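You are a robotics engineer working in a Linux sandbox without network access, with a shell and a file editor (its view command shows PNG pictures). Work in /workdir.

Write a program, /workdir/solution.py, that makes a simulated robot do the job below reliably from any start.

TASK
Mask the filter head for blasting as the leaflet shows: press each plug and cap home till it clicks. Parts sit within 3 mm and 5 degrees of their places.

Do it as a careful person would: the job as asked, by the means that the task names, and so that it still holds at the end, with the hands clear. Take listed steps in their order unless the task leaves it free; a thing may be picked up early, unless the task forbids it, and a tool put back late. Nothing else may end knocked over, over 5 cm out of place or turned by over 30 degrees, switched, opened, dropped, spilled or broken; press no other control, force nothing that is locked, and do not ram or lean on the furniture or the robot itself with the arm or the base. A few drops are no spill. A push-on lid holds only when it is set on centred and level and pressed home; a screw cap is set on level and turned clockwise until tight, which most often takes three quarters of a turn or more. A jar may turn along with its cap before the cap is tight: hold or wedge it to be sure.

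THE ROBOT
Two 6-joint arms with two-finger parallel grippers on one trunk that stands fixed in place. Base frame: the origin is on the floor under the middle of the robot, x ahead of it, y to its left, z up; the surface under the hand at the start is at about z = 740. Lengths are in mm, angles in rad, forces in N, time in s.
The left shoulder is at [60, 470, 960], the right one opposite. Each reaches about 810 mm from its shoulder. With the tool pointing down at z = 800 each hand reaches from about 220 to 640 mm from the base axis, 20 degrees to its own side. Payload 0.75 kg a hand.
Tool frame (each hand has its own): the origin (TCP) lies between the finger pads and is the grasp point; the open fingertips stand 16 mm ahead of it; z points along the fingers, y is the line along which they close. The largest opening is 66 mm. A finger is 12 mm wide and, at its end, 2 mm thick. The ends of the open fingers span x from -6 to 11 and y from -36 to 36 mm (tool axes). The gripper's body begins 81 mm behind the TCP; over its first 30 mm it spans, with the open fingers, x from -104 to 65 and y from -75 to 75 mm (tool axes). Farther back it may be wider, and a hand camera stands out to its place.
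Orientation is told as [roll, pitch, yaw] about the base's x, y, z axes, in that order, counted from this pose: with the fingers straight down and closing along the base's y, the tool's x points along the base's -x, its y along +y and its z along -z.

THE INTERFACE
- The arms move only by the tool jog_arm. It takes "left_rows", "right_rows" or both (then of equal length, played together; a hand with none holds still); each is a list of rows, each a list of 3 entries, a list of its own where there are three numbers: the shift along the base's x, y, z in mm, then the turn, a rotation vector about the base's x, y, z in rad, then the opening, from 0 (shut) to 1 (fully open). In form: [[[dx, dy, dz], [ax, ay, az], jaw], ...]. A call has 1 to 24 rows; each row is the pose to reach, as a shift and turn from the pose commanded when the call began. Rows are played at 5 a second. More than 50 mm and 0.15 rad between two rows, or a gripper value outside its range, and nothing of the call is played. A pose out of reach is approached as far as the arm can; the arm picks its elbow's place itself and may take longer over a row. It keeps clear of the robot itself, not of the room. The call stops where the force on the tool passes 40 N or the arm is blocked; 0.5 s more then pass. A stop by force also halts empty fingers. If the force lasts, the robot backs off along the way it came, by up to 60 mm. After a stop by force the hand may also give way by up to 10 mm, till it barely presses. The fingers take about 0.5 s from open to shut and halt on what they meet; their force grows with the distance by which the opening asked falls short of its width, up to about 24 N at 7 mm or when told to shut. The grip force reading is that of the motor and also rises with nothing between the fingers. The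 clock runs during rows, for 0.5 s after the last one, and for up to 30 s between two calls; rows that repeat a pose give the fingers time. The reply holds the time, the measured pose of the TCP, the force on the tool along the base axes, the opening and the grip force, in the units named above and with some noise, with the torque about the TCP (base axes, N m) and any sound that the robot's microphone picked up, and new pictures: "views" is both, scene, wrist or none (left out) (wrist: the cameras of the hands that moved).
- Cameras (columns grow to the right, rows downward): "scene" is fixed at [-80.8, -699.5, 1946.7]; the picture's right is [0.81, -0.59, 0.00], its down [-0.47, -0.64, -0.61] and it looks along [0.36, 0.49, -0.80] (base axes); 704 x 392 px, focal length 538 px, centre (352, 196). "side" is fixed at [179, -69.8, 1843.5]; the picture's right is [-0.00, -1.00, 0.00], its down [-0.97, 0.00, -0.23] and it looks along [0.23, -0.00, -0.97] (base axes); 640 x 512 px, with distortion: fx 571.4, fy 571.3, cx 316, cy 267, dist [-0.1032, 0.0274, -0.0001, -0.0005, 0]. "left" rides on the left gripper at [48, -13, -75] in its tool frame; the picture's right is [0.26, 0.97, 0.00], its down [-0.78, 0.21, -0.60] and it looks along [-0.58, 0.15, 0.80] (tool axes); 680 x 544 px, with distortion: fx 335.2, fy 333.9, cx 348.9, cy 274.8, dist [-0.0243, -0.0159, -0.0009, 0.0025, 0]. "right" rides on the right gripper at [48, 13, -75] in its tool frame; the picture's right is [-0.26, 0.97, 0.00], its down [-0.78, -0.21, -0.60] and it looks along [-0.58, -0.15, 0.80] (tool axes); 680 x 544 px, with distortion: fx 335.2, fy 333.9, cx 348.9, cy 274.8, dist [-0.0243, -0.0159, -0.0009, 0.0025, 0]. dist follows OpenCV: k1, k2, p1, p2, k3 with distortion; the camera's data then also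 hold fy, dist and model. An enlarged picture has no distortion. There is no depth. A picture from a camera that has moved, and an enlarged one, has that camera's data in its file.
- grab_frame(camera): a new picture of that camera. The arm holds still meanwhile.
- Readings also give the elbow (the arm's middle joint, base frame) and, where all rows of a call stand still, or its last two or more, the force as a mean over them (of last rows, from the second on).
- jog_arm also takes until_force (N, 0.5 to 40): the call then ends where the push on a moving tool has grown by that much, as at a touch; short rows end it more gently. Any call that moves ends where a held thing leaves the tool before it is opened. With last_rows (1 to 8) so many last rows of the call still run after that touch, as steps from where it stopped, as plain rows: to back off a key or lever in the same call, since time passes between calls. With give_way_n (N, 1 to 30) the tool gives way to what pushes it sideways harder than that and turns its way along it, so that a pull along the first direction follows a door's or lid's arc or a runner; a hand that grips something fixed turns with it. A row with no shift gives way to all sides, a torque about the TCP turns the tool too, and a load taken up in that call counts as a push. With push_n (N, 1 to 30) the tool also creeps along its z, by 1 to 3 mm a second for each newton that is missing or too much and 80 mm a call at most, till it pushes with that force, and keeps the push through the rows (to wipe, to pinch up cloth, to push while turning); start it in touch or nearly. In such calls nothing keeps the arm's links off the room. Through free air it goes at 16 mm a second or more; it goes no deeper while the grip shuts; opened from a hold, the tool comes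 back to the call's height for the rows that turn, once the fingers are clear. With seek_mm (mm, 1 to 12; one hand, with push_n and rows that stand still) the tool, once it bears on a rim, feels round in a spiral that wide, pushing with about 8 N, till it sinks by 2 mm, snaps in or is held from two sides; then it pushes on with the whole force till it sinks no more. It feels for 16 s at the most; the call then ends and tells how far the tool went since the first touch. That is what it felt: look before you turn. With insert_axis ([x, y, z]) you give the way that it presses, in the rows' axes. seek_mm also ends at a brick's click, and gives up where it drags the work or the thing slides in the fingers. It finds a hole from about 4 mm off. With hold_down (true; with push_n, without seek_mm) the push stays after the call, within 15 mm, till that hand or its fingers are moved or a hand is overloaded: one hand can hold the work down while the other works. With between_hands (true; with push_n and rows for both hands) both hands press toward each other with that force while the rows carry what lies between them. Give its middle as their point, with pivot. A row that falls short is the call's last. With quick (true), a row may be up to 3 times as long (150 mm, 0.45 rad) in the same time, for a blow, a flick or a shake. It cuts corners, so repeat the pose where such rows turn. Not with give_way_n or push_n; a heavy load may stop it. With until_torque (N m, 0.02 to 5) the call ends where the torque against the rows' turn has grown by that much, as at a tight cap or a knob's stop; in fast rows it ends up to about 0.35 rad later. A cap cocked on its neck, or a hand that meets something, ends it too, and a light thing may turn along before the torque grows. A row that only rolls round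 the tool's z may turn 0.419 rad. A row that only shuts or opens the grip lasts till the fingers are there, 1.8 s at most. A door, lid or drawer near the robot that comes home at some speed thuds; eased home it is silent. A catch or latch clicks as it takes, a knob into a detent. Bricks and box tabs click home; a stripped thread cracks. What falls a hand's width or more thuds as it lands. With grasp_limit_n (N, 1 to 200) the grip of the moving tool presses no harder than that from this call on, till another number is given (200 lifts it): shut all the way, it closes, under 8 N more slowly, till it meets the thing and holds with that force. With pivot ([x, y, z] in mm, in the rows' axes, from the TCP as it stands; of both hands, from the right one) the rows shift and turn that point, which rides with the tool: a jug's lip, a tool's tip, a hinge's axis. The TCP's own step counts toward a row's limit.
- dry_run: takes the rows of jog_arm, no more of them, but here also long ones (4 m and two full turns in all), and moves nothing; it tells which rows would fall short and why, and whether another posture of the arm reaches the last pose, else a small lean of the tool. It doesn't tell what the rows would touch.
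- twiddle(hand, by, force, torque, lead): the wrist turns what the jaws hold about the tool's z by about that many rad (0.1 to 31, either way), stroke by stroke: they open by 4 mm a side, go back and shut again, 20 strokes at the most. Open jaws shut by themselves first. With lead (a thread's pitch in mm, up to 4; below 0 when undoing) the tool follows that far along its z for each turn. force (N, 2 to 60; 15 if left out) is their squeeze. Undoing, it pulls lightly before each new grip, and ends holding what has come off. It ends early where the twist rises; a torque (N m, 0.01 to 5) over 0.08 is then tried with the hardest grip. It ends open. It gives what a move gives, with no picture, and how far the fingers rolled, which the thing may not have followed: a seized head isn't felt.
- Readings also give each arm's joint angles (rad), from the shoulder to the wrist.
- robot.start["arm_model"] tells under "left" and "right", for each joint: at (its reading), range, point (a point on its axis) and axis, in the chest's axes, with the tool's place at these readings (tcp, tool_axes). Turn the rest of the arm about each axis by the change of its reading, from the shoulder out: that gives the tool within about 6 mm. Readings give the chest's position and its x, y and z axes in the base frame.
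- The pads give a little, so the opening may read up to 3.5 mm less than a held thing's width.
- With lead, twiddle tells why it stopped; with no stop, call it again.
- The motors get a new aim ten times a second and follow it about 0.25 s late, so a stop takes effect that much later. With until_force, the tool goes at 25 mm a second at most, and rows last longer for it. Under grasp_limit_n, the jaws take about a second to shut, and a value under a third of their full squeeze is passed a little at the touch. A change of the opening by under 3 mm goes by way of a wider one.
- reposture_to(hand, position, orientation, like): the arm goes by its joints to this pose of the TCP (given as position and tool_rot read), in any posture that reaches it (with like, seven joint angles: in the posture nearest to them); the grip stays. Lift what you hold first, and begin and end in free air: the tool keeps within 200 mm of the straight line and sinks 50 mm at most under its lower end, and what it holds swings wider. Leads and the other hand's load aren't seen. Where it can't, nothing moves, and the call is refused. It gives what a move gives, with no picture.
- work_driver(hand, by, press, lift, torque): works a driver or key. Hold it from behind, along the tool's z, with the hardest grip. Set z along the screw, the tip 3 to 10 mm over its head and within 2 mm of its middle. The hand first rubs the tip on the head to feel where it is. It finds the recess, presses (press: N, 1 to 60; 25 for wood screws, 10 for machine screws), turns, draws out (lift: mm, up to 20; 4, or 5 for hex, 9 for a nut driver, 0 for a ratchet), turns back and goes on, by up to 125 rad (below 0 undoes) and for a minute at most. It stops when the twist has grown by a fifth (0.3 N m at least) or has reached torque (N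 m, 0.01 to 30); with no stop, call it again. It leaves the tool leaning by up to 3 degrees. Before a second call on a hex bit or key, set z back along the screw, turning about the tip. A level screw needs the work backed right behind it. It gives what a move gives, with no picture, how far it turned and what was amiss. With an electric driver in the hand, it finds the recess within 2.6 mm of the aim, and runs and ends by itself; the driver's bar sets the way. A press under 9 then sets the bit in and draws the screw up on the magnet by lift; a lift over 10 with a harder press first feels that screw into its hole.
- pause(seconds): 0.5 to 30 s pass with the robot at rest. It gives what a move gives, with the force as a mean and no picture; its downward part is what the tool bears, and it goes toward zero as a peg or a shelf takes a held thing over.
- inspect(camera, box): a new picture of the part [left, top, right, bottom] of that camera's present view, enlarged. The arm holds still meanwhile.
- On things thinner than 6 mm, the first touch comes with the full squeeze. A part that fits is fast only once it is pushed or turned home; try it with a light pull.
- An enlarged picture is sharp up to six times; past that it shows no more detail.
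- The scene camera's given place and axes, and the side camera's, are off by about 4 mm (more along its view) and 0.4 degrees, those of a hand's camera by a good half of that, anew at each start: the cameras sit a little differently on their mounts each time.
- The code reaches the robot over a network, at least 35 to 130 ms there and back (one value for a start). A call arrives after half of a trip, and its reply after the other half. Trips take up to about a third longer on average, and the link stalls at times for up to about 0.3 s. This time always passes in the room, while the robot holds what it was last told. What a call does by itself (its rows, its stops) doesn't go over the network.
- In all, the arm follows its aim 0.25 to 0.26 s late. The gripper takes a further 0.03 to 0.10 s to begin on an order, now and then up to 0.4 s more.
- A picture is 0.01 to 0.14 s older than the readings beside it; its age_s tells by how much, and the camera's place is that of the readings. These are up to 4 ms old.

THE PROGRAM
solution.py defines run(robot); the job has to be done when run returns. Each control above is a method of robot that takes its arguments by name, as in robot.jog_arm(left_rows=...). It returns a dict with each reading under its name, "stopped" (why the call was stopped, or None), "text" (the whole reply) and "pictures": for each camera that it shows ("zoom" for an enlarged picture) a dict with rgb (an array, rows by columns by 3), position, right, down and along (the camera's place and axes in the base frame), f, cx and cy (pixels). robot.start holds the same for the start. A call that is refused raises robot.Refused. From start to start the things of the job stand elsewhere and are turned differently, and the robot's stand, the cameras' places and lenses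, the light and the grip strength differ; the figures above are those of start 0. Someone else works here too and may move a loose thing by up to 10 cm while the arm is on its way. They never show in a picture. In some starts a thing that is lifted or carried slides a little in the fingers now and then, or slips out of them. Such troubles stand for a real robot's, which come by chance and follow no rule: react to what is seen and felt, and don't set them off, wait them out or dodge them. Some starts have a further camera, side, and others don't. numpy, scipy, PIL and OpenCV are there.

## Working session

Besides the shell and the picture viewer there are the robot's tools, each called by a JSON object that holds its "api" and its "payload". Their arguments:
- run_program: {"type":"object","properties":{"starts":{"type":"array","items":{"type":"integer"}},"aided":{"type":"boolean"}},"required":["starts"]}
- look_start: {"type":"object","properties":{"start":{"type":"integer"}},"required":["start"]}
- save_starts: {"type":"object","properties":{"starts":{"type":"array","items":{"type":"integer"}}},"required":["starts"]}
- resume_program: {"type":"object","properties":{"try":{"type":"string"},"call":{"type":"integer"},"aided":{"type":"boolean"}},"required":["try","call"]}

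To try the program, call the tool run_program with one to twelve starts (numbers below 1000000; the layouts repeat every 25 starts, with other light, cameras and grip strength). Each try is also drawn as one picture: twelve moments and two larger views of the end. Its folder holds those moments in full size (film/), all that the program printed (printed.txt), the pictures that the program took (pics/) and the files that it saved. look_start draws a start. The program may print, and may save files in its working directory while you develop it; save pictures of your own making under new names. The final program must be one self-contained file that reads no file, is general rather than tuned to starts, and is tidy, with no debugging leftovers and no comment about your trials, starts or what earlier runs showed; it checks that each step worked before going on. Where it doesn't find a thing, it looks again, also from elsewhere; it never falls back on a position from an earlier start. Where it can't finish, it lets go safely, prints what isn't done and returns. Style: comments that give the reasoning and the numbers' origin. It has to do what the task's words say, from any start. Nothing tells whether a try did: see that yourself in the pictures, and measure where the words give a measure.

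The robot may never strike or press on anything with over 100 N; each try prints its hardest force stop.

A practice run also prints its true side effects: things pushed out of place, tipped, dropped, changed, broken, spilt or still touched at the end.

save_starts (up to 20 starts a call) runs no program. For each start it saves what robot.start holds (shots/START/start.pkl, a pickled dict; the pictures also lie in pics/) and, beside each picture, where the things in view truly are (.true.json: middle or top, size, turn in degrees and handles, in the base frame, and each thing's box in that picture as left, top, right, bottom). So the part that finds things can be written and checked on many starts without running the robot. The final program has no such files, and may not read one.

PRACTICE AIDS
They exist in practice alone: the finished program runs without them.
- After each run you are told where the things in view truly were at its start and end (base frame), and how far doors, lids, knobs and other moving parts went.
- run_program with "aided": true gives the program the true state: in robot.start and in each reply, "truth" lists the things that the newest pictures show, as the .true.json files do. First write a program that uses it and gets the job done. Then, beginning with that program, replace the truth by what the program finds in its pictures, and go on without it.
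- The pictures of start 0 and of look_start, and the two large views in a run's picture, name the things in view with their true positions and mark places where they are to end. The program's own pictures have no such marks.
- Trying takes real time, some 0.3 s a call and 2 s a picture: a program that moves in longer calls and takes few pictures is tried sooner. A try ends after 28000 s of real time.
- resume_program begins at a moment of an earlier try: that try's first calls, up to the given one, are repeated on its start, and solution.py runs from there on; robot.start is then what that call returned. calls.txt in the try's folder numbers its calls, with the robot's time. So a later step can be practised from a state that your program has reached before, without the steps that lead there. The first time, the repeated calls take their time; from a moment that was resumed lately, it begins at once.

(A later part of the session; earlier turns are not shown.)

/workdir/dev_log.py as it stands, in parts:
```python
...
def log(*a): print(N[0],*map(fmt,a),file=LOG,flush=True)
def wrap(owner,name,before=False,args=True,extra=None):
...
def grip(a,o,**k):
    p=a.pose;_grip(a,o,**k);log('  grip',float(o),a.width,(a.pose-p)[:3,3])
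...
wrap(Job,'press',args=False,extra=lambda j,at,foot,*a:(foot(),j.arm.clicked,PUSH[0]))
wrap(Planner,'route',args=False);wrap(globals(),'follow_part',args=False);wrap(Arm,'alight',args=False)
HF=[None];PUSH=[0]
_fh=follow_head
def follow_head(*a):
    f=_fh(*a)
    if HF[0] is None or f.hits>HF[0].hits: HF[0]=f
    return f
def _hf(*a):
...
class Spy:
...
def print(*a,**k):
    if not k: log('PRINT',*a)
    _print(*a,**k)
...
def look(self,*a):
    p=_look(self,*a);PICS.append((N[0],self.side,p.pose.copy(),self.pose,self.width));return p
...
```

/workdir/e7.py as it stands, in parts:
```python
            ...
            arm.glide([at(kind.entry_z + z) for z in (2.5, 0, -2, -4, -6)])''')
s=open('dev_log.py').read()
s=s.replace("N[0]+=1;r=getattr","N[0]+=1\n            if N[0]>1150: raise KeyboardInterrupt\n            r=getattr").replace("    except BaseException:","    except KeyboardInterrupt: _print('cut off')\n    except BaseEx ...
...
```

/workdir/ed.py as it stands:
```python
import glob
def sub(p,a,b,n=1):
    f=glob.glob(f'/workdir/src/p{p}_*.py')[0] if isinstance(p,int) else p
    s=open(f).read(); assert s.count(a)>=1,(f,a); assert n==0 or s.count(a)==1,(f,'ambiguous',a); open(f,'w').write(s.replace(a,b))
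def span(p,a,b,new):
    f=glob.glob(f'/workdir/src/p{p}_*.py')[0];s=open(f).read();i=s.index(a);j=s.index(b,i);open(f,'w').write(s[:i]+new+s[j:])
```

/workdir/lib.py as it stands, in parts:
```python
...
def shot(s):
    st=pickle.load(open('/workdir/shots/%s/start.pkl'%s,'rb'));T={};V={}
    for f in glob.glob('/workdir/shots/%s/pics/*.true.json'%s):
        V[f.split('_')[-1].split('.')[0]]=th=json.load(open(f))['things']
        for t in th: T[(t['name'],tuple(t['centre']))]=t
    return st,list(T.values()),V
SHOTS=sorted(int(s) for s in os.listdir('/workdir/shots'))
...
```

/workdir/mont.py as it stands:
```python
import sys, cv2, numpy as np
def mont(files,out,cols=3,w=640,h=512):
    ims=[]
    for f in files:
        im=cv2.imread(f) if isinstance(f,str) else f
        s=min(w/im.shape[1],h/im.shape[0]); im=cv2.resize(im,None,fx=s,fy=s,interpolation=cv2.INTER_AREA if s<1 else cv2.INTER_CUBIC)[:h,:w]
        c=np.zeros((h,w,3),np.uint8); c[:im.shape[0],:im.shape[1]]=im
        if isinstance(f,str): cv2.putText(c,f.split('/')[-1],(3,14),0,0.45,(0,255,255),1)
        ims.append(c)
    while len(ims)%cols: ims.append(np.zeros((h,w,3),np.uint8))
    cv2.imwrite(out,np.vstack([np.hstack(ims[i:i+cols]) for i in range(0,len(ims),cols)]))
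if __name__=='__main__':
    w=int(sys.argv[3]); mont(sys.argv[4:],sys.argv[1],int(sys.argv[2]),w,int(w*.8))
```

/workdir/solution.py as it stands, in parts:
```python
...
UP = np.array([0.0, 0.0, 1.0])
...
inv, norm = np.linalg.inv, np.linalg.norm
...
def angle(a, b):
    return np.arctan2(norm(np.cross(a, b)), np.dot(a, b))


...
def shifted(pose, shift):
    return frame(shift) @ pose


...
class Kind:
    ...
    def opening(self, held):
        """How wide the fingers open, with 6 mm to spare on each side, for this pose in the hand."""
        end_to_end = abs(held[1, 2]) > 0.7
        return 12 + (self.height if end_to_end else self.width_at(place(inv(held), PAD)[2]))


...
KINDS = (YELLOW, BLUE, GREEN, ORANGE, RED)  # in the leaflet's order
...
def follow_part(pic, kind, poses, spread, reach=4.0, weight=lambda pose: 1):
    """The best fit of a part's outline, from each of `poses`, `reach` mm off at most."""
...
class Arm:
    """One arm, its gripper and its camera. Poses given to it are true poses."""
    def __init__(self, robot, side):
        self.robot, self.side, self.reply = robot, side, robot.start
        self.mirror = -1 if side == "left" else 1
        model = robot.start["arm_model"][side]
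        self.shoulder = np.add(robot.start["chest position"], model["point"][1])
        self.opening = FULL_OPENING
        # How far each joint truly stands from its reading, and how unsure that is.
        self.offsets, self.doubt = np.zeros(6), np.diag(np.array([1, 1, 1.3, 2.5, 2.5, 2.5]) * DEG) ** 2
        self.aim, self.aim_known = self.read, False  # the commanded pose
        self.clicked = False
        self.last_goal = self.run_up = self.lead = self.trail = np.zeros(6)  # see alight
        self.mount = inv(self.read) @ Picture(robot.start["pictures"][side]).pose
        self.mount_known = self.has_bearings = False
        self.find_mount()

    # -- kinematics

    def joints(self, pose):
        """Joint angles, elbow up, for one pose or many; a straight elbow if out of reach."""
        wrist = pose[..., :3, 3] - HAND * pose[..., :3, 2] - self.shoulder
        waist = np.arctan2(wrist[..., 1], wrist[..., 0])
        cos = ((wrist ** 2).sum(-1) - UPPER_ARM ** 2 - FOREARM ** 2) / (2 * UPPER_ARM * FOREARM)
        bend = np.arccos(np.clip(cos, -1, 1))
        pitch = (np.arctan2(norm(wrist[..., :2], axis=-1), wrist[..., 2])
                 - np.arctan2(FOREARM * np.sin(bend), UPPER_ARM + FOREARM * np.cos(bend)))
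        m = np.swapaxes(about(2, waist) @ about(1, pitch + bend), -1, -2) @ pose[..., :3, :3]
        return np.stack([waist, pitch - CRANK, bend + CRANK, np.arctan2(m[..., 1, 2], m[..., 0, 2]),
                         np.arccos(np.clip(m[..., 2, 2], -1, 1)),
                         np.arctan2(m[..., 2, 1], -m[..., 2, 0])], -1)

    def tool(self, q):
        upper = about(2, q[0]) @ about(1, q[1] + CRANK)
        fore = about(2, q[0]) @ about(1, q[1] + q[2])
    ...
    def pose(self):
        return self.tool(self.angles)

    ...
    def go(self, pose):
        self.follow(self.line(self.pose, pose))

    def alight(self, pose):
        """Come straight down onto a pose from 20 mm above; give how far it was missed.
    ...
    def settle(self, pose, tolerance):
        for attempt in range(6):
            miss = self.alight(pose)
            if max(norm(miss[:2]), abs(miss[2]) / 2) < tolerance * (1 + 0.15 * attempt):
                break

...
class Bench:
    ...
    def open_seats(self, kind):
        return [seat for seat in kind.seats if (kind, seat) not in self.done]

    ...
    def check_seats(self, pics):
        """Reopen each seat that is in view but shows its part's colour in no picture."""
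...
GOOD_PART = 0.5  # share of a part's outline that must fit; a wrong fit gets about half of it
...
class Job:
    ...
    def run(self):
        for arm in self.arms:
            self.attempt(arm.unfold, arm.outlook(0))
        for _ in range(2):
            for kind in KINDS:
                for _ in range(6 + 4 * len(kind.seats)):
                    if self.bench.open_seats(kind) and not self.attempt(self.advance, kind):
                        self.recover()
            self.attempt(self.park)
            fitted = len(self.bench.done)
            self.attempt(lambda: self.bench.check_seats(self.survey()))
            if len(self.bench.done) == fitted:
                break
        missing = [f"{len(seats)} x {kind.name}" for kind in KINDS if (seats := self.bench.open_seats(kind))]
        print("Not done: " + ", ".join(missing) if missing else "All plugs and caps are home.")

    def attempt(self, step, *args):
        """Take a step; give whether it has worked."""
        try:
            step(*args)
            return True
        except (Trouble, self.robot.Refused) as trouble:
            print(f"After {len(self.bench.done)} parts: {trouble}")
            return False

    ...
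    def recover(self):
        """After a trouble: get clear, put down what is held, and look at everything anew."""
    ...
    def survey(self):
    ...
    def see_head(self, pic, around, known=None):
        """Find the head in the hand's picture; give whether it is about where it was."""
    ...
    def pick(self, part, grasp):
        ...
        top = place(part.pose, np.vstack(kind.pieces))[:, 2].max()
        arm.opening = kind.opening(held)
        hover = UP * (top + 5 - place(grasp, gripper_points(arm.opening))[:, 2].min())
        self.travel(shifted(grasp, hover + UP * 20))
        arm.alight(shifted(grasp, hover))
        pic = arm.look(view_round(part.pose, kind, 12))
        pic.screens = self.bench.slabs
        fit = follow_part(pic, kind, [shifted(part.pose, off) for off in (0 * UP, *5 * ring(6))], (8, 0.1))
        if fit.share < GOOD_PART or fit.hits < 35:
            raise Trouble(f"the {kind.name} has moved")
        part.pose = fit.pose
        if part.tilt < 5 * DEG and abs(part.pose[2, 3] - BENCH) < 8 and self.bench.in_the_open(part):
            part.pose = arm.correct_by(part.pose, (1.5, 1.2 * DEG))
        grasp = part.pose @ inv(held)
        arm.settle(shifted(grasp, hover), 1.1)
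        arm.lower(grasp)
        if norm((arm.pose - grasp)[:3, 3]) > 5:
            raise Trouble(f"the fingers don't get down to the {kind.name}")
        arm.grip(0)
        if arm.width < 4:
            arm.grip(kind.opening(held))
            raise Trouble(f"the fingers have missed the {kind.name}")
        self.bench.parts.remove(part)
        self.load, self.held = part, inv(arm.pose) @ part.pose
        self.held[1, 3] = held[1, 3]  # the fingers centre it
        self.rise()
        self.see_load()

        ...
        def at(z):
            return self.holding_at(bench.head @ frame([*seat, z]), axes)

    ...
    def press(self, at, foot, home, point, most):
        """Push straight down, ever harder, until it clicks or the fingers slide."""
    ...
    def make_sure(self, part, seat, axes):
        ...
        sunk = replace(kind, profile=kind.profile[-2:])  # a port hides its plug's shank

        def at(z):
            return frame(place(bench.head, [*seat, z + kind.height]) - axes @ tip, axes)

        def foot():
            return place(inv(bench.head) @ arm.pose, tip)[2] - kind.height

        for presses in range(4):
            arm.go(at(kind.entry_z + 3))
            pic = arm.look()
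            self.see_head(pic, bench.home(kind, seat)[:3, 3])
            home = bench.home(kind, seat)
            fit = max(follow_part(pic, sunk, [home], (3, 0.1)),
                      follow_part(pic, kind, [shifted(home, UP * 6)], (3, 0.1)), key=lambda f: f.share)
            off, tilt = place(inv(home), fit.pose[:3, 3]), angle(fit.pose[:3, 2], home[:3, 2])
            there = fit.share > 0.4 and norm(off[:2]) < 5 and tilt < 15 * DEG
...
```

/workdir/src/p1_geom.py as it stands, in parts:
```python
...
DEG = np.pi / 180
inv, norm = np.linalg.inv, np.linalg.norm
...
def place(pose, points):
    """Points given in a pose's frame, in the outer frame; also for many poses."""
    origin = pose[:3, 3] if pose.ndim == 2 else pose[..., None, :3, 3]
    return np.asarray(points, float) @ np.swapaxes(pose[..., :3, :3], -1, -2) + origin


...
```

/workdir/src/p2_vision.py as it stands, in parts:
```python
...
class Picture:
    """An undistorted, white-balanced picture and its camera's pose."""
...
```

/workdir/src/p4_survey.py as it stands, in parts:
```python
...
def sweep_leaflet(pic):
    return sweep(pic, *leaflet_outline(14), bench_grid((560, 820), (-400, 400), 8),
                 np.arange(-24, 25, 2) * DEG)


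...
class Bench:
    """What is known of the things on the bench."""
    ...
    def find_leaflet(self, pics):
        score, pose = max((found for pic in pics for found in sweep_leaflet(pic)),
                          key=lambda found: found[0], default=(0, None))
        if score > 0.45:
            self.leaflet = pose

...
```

```bash
cd /workdir && sed -n 213,420p runs/029_start73/log.txt | grep -v alight | cut -c1-170
```

```text
242   grip 24.6 24.6 [-0.7 0.6 -1.1]
243   put = None o<475.5 73.6 740.4 t0.3>
244   grip 66.0 65.4 [ 0. -0.3 1.8]
251   find_head = True Fit<518.9 -60.7 737.1 t0.5> 465 0.84
251   survey = (. .) head <518.9 -60.5 740.0 t0.0> block <495.5 269.2 740.0 t0.0> leaf <696.0 48.0 740.0 t0.0> (o<286.9 -89.8 752.9 t100.6> o<475.5 73.6 740.4 t0.3> r<630
251 > advance orange plug
251   route = Move 4.3 right <305.3 -121.4 754.0 t134.4> q[0.6 0.7 1.9 1.2 0.9 0.7] -> (-30, -55) <485.9 -113.8 765.0 t0.0>
253   follow_part = Fit<292.3 -86.1 748.0 t99.7> 97 0.76
253   route = Move 4.2 right <308.4 -121.1 753.0 t134.3> q[0.6 0.7 2. 1.3 0.8 0.7] -> (-30, -55) <485.9 -113.8 765.0 t0.0>
253 > pick o<293.5 -87.7 751.9 t100.7> <308.4 -121.1 753.0 t134.3>
256   follow_part = Fit<294.0 -88.0 750.8 t100.0> 119 0.90
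259   lower = None [ 1.5 -0.2 1.6]
260   grip 0.0 11.4 [ 1.3 0.8 -0.4]
262   follow_part = Fit<297.1 -86.1 822.7 t98.2> 70 0.90
262   see_load = None <24.4 -0.8 30.3 t126.5> 11.4
262 > fit (-30 -55)
265   see_head = True Fit<515.5 -67.8 740.5 t0.3> 244 0.83
268   see_head = True Fit<515.0 -67.9 739.8 t0.2> 310 0.77
268   follow_part = Fit<479.2 -121.4 780.5 t1.9> 56 0.84
276   see_head = True Fit<514.9 -68.1 740.2 t0.2> 312 0.80
276   follow_part = Fit<480.3 -119.2 784.9 t0.8> 55 0.83
277   follow_part = Fit<480.7 -121.0 785.3 t0.5> 61 0.89
277   see_load = None <24.3 -0.5 30.0 t126.2> 11.4
283   see_head = True Fit<514.5 -68.0 739.8 t0.1> 304 0.77
283   follow_part = Fit<480.3 -119.2 783.5 t1.2> 58 0.85
284   follow_part = Fit<480.7 -121.0 783.9 t0.2> 61 0.89
284   see_load = None <24.3 -0.4 30.0 t126.5> 11.4
290   press = None 24.2 True 4
291   grip 24.6 24.7 [-1.2 -1.2 -2.5]
293   see_head = True Fit<514.4 -67.8 740.5 t0.0> 308 0.83
293   follow_part = Fit<480.9 -120.5 764.7 t2.1> 89 0.79
293   follow_part = Fit<481.7 -120.0 770.9 t3.8> 31 0.27
293 > advance orange plug
293   route = Move 1.2 right <472.1 71.8 778.2 t145.2> q[ 1. 1.1 0.8 -0.4 0.7 0.7] -> (30, -55) <540.6 -124.7 765.2 t0.0>
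296   follow_part = Fit<483.7 72.0 736.4 t0.8> 103 0.90
296   route = Move 1.1 right <476.6 68.6 777.8 t145.0> q[ 1. 1.1 0.8 -0.4 0.7 0.8] -> (30, -55) <540.6 -124.7 765.2 t0.0>
296 > pick o<480.1 70.4 740.0 t0.0> <476.6 68.6 777.8 t145.0>
299   follow_part = Fit<482.6 71.8 738.1 t0.4> 107 0.88
303   lower = None [-0.5 -2.2 -2.4]
304   grip 0.0 11.7 [0.5 0.8 0.5]
306   follow_part = Fit<482.8 70.9 813.8 t0.6> 48 0.90
306   see_load = None <15.3 -0.1 32.5 t145.2> 11.7
306 > fit (30 -55)
308   see_head = True Fit<514.9 -67.6 740.6 t0.2> 250 0.89
311   see_head = True Fit<515.2 -67.8 740.0 t0.2> 173 0.93
311   follow_part = Fit<543.2 -125.0 782.4 t0.1> 42 0.79
312   follow_part = Fit<542.5 -125.1 782.8 t0.3> 48 0.88
312   see_load = None <15.1 -0.2 33.1 t145.2> 11.7
322   press = None 23.7 True 8
323   grip 24.6 24.5 [-0.8 -0.2 -0.7]
325   see_head = True Fit<515.0 -67.8 740.3 t0.2> 213 0.88
325   follow_part = Fit<543.0 -124.6 762.2 t2.9> 97 0.86
325   follow_part = Fit<543.3 -124.6 762.2 t2.5> 83 0.72
325 > advance red stud cap
325   route = Move 0.1 right <445.9 -278.8 770.5 t160.0> q[ 0.6 0.5 2. -0.6 0.5 1.2] -> (-102, 58) <417.9 -2.3 765.4 t0.1>
327   follow_part = Fit<444.8 -285.8 735.2 t2.2> 118 0.90
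327   route = Move 0.1 right <441.4 -284.5 770.5 t160.0> q[ 0.6 0.5 2. -0.6 0.5 1.3] -> (-102, 58) <417.9 -2.3 765.4 t0.1>
327 > pick r<442.2 -284.6 740.0 t0.0> <441.4 -284.5 770.5 t160.0>
330   follow_part = Fit<443.5 -284.9 739.2 t0.4> 122 0.89
333   lower = None [ 0.5 -0.7 -1.1]
334   grip 0.0 15.0 [ 0.2 -0.3 0. ]
336   follow_part = Fit<441.8 -285.2 811.1 t0.8> 66 0.88
336   see_load = None <10.4 0.1 27.8 t159.9> 15.0
336 > fit (-102 58)
338   see_head = True Fit<512.7 -69.0 738.5 t0.2> 244 0.88
341   see_head = True Fit<513.5 -68.1 740.6 t0.0> 175 0.86
341   follow_part = Fit<415.7 -2.8 788.0 t1.5> 48 0.82
342   follow_part = Fit<414.0 -2.5 790.2 t1.3> 52 0.87
342   see_load = None <10.4 0.1 27.4 t161.2> 15.0
351   press = None 25.3 True 8
352   grip 28.0 28.0 [-1.1 -1.7 -2.7]
354   see_head = True Fit<513.4 -67.9 740.4 t0.0> 315 0.85
354   follow_part = Fit<418.6 -2.9 760.7 t1.1> 113 0.86
354   follow_part = Fit<418.2 -2.8 761.6 t0.3> 111 0.85
355   grip 0.0 0.0 [0.5 0.5 2.6]
357   press = None 25.6 True 8
359   see_head = True Fit<513.5 -68.1 740.1 t0.1> 212 0.91
359   follow_part = Fit<418.9 -3.0 760.5 t1.7> 109 0.82
359   follow_part = Fit<418.7 -3.0 761.1 t0.8> 104 0.79
359 > advance red stud cap
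359   route = Move 0.1 right <395.5 -285.2 770.5 t165.0> q[ 0.6 0.4 2.1 -0.4 0.4 1.1] -> (-102, -58) <407.6 -118.3 765.2 t0.1>
361   follow_part = Fit<398.1 -284.8 736.3 t1.4> 116 0.90
361   route = Move 0.1 right <396.5 -284.2 770.5 t165.0> q[ 0.6 0.4 2.1 -0.4 0.4 1. ] -> (-102, -58) <407.6 -118.3 765.2 t0.1>
361 > pick r<396.3 -284.2 740.0 t0.0> <396.5 -284.2 770.5 t165.0>
364   follow_part = Fit<396.4 -284.0 739.6 t0.2> 119 0.89
367   lower = None [ 0. -0. -0.4]
368   grip 0.0 14.9 [ 0.1 -0.2 -0. ]
370   follow_part = Fit<396.3 -284.9 812.3 t0.5> 60 0.88
370   see_load = None <8.0 0.0 29.1 t164.7> 14.9
370 > fit (-102 -58)
372   see_head = True Fit<515.4 -67.4 740.6 t0.1> 189 0.89
375   see_head = True Fit<514.6 -68.1 738.3 t1.4> 138 0.81
375   follow_part = Fit<409.7 -117.4 793.6 t0.6> 50 0.74
383   press = None 23.5 True 6
384   grip 28.0 27.9 [-0.1 0.3 -0.8]
386   see_head = True Fit<517.3 -66.0 742.2 t0.6> 225 0.86
386   follow_part = Fit<412.9 -117.7 760.1 t0.4> 103 0.81
386   follow_part = Fit<412.4 -117.7 761.5 t0.9> 91 0.72
386 > advance red stud cap
386   route = Move 0.2 right <358.9 -108.8 770.4 t155.0> q[ 1. 0.6 1.9 -0.7 0.4 1.2] -> (102, -58) <613.9 -132.2 765.8 t0.3>
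388   see_head = True Fit<514.5 -66.5 741.3 t0.0> 283 0.81
388   follow_part = Fit<359.6 -110.7 736.6 t1.4> 121 0.90
388   route = Move 0.2 right <355.4 -111.2 770.4 t155.0> q[ 1. 0.6 1.8 -0.7 0.6 1.6] -> (102, -58) <611.7 -132.0 765.4 t0.1>
388 > pick r<357.3 -111.2 740.0 t0.0> <355.4 -111.2 770.4 t155.0>
391   follow_part = Fit<357.5 -110.9 738.4 t0.8> 124 0.90
394   lower = None [-0.2 -2.2 -0.6]
395   grip 0.0 15.1 [0.2 0. 0. ]
397   follow_part = Fit<357.5 -112.8 810.3 t1.4> 64 0.87
397   see_load = None <10.2 0.0 27.8 t155.8> 15.1
397 > fit (102 -58)
399   see_head = True Fit<516.1 -68.1 739.4 t0.3> 163 0.87
402   see_head = True Fit<515.4 -68.3 740.0 t0.1> 113 0.83
402   follow_part = Fit<612.6 -134.2 791.2 t0.9> 55 0.78
414   press = None 24.8 True 8
415   grip 28.0 27.9 [-1.9 -1.2 -3.6]
417   see_head = True Fit<515.1 -68.6 740.3 t0.2> 127 0.85
417   follow_part = Fit<615.1 -133.3 761.4 t2.7> 112 0.83
417   follow_part = Fit<614.6 -133.2 762.4 t0.9> 109 0.81
417 > advance red stud cap
417   route = Move 2.7 right <626.1 -290.2 769.4 t140.0> q[ 0.5 0.9 1.3 -0.9 0.8 1.6] -> (102, 58) <620.4 -17.9 765.3 t0.1>
419   follow_part = Fit<627.9 -302.4 737.1 t3.9> 122 0.88
419   route = Move 2.7 right <621.5 -297.8 769.4 t140.0> q[ 0.5 0.9 1.3 -0.9 0.8 1.7] -> (102, 58) <620.4 -17.9 765.3 t0.1>
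419 > pick r<625.7 -300.5 740.0 t0.0> <621.5 -297.8 769.4 t140.0>
422   follow_part = Fit<625.7 -300.6 739.5 t0.3> 126 0.88
426   lower = None [-0.5 -0.8 -0.3]
427   grip 0.0 14.8 [-0. -0. -0.3]
429   follow_part = Fit<624.1 -302.4 811.5 t0.4> 58 0.88
429   see_load = None <14.6 -0.0 25.0 t140.6> 14.8
429 > fit (102 58)
431   see_head = True Fit<513.9 -68.2 740.4 t0.4> 79 0.92
434   see_head = True Fit<514.1 -67.3 739.1 t0.3> 43 0.81
434   follow_part = Fit<618.2 -17.9 788.9 t0.6> 62 0.79
446   press = None 24.9 True 10
447   grip 28.0 27.8 [ 0.7 0.4 -0.9]
449   see_head = True Fit<513.2 -67.6 739.8 t0.5> 54 0.92
449   follow_part = Fit<619.0 -17.6 764.1 t5.3> 112 0.79
449   follow_part = Fit<618.9 -17.7 764.4 t4.2> 111 0.79
450   grip 0.0 0.0 [1.3 1.2 5.4]
456   press = None 27.7 True 10
458   see_head = True Fit<513.1 -67.5 739.2 t0.5> 52 0.94
458   follow_part = Fit<618.4 -17.9 764.4 t4.9> 113 0.81
458   follow_part = Fit<618.4 -17.9 764.5 t4.6> 112 0.80
466   find_head = True Fit<556.8 254.3 745.1 t1.8> 239 0.22
466   survey = (. .) head <515.7 -65.3 740.0 t0.0> block <492.4 264.5 740.0 t0.0> leaf <696.0 48.0 740.0 t0.0> ()
466 PRINT All plugs and caps are home.
466 real s 1036.0
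```

```bash
cd /workdir && cat > t18.py <<'E'
from lib import *
for s in SHOTS[:25]+SHOTS[45:]:
    st,T,V=shot(s);R=[]
    for cams in(('side','scene'),('scene',)):
        b=Bench();pics=[Picture(st['pictures'][c]) for c in cams]
        b.find_leaflet(pics);R.append(b.leaflet)
    y=lambda p:round(np.arctan2(p[1,0],p[0,0])/DEG)
    sc=[(round(a,2),*p[:2,3].astype(int).tolist(),y(p)) for a,p in sweep_leaflet(pics[0])]
    print(s,R[0][:2,3],y(R[0]),'|',None if R[1] is None else (place(inv(R[0]),R[1][:3,3])[:2],y(R[1])-y(R[0])),sc[0][0])
E
timeout 560 python t18.py
```

```text
0 [720.  16.] 0 | (array([8., 0.]), 2) 0.94
1 [672.  64.] 0 | (array([-8., -8.]), -2) 0.83
2 [696.  32.] 2 | (array([ -0.6, -16. ]), 0) 0.71
3 [ 696. -240.] 6 | (array([ 7.1, -8.8]), -2) 0.82
4 [704. -64.] -4 | (array([ -6.3, -24.5]), 0) 0.57
5 [680.  72.] 8 | (array([26. , 12.5]), -2) 0.75
6 [752.  16.] 4 | (array([0., 0.]), 0) 0.93
7 [752.  64.] -2 | (array([46.6, 41.7]), 2) 0.73
8 [728. -96.] 0 | (array([-16., -16.]), 2) 0.92
9 [ 648. -152.] 0 | (array([-16., -24.]), 0) 0.61
10 [672.  -8.] 4 | (array([ 7.4, -8.5]), 0) 0.92
11 [ 672. -216.] 2 | (array([-15.7,   8.6]), -4) 0.76
12 [688. -32.] -4 | (array([ 0., -0.]), 0) 0.92
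13 [640. -88.] 10 | (array([ 6.5, -9.3]), -2) 0.79
14 [688. -88.] 2 | (array([-16. ,   0.6]), 2) 0.65
15 [696. 200.] 2 | (array([ 8. , -0.3]), 2) 0.85
16 [744.  72.] 2 | (array([ 0.6, 16. ]), -2) 0.79
17 [680.  16.] 4 | (array([0., 0.]), 0) 0.86
18 [688.  16.] 2 | (array([-7.2, 24.3]), 2) 0.54
19 [736. -64.] -8 | (array([ 9. , -6.8]), 0) 0.73
20 [672.  16.] -4 | (array([-8.5,  7.4]), 0) 0.64
21 [720.  48.] 6 | (array([ 7.1, -8.8]), 0) 0.86
22 [672.  40.] -4 | (array([ 0.6, -8. ]), 2) 0.86
23 [704.  48.] 6 | (array([ 1.7, 15.9]), -2) 0.62
24 [688.  72.] 2 | (array([ 15.2, -24.5]), -2) 0.8
100 [720.  16.] 0 | (array([8., 8.]), 0) 0.9
251 [664.  56.] -2 | (array([ 0.3, -8. ]), 2) 0.75
502 [696.  32.] 2 | (array([ 8. , -0.3]), 0) 0.8
1003 [ 704. -240.] 4 | (array([-8.5, -7.4]), 0) 0.92
2504 [704. -64.] -2 | (array([8. , 0.3]), 0) 0.72
5005 [688.  64.] 8 | (array([ 0., -0.]), 0) 0.92
10006 [760.  32.] 2 | (array([ -8.6, -15.7]), 2) 0.82
25007 [760.  64.] -2 | (array([8. , 0.3]), 2) 0.76
50008 [712. -96.] 2 | (array([ 15.4, -16.5]), -2) 0.9
100009 [ 656. -152.] 2 | (array([-4.9, 88.2]), 0) 0.47
123414 [688. -72.] 2 | (array([  7.2, -24.3]), 2) 0.63
250010 [680. -16.] 4 | (array([ -9.1, -15.4]), 0) 0.82
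500011 [ 664. -200.] 0 | (array([-8.,  0.]), -2) 0.45
777713 [ 656. -104.] 10 | (array([0., 0.]), 0) 0.85
999912 [696. -24.] -4 | (array([ 8.5, -7.4]), 2) 0.68
```

```bash
cd /workdir && ls runs/029_start53/pics | head -12; python - <<'E'
import glob,cv2
from mont import mont
ims=[]
for s in (53,66,74,63):
    f=sorted(glob.glob(f'runs/029_start{s}/pics/*scene.png'))[1];ims.append(cv2.imread(f))
mont(ims,'v/a.png',2,704,392)
E
```

```text
000_left.json
000_left.png
000_right.json
000_right.png
000_scene.json
000_scene.png
000_side.json
000_side.png
006_scene.json
006_scene.png
007_side.json
007_side.png
```

View /workdir/v/a.png

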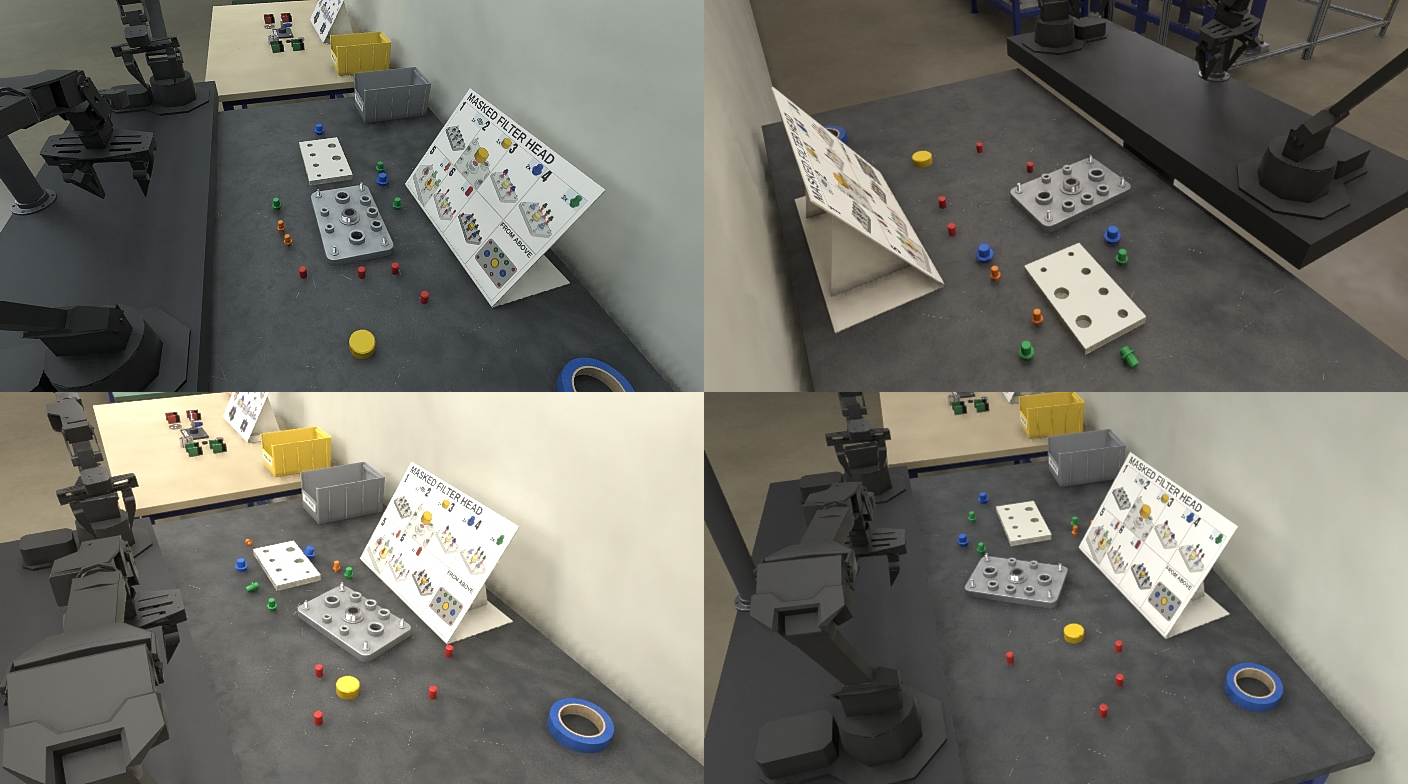

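```bash
cd /workdir && python - <<'E'
from ed import *
span(6,"        for _ in range(2):\n            for kind in KINDS:","        missing = [",
'''        for _ in range(2):  # a second round, if the last look shows a seat empty
            finished = all(map(self.fit_all, KINDS))
            self.attempt(self.park)
            if not finished:
                break
            self.attempt(lambda: self.bench.check_seats(self.survey()))
            if not any(map(self.bench.open_seats, KINDS)):
                break
''')
sub(6,'''    def attempt(self, step, *args):''','''    def fit_all(self, kind):
        """Do one of the leaflet's steps; give whether it is done."""
        for _ in range(6 + 4 * len(kind.seats)):  # a part that lies badly takes up to three moves
            if self.bench.open_seats(kind) and not self.attempt(self.advance, kind):
                self.recover()
        return not self.bench.open_seats(kind)

    def attempt(self, step, *args):''')
sub(6,'''        if fit.share < GOOD_PART or fit.hits < 35:
            raise''','''        if fit.share < GOOD_PART or fit.hits < 35:
            part.examined = False
            raise''')
sub(6,'''            arm.grip(kind.opening(held))
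            raise''','''            arm.grip(kind.opening(held))
            part.examined = False
            raise''')
span(6,"        for presses in range(4):","        part.pose = fit.pose\n        bench.parts.append(part)",
'''        clicked = False
        for presses in range(4):
            arm.go(at(kind.entry_z + 3))
            clicked, arm.clicked = clicked or arm.clicked, False
            pic = arm.look()
            self.see_head(pic, bench.home(kind, seat)[:3, 3])
            home = bench.home(kind, seat)
            fit = max(follow_part(pic, sunk, [home], (3, 0.1)),
                      follow_part(pic, kind, [shifted(home, UP * 6)], (3, 0.1)), key=lambda f: f.share)
            off, tilt = place(inv(home), fit.pose[:3, 3]), angle(fit.pose[:3, 2], home[:3, 2])
            there = fit.share > 0.4 and norm(off[:2]) < 5 and tilt < 15 * DEG
            # One picture tells the height only to about 3 mm, so a click counts for more.
            heard_home = clicked and (presses or not there or off[2] < 5)
            seen_home = there and presses > 1 and off[2] < 3 and tilt < 5 * DEG  # the task's limits
            if heard_home or seen_home:
                bench.done.append((kind, seat))
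                return
            if not there or presses == 3:
                break
            arm.grip(0)
            arm.settle(at(kind.home_z + max(off[2], 0) + 5), 1.0)
            self.press(at, foot, kind.home_z, tip, 24)
''')
sub('dev_log.py',"wrap(Arm,'alight',args=False)\n","wrap(Arm,'alight',args=False)\n_al=Arm.alight\ndef alight(a,p):\n    try: return _al(a,p)\n    except Trouble: log('  MISS',(a.pose-p)[:3,3],(a.angles-a.joints(p))*1e3,a.joints(a.aim)*10);raise\nArm.alight=alight\n")
E
cat > dev_noside.py <<'E'

_si=Spy.__init__
def _init_noside(s,r):
    _si(s,r);s.start=dict(r.start);s.start['pictures']={k:v for k,v in r.start['pictures'].items() if k!='side'}
Spy.__init__=_init_noside
E
cat src/p*.py dev_log.py dev_noside.py > solution.py; python -c "import solution"
```

```text
(no output)
```

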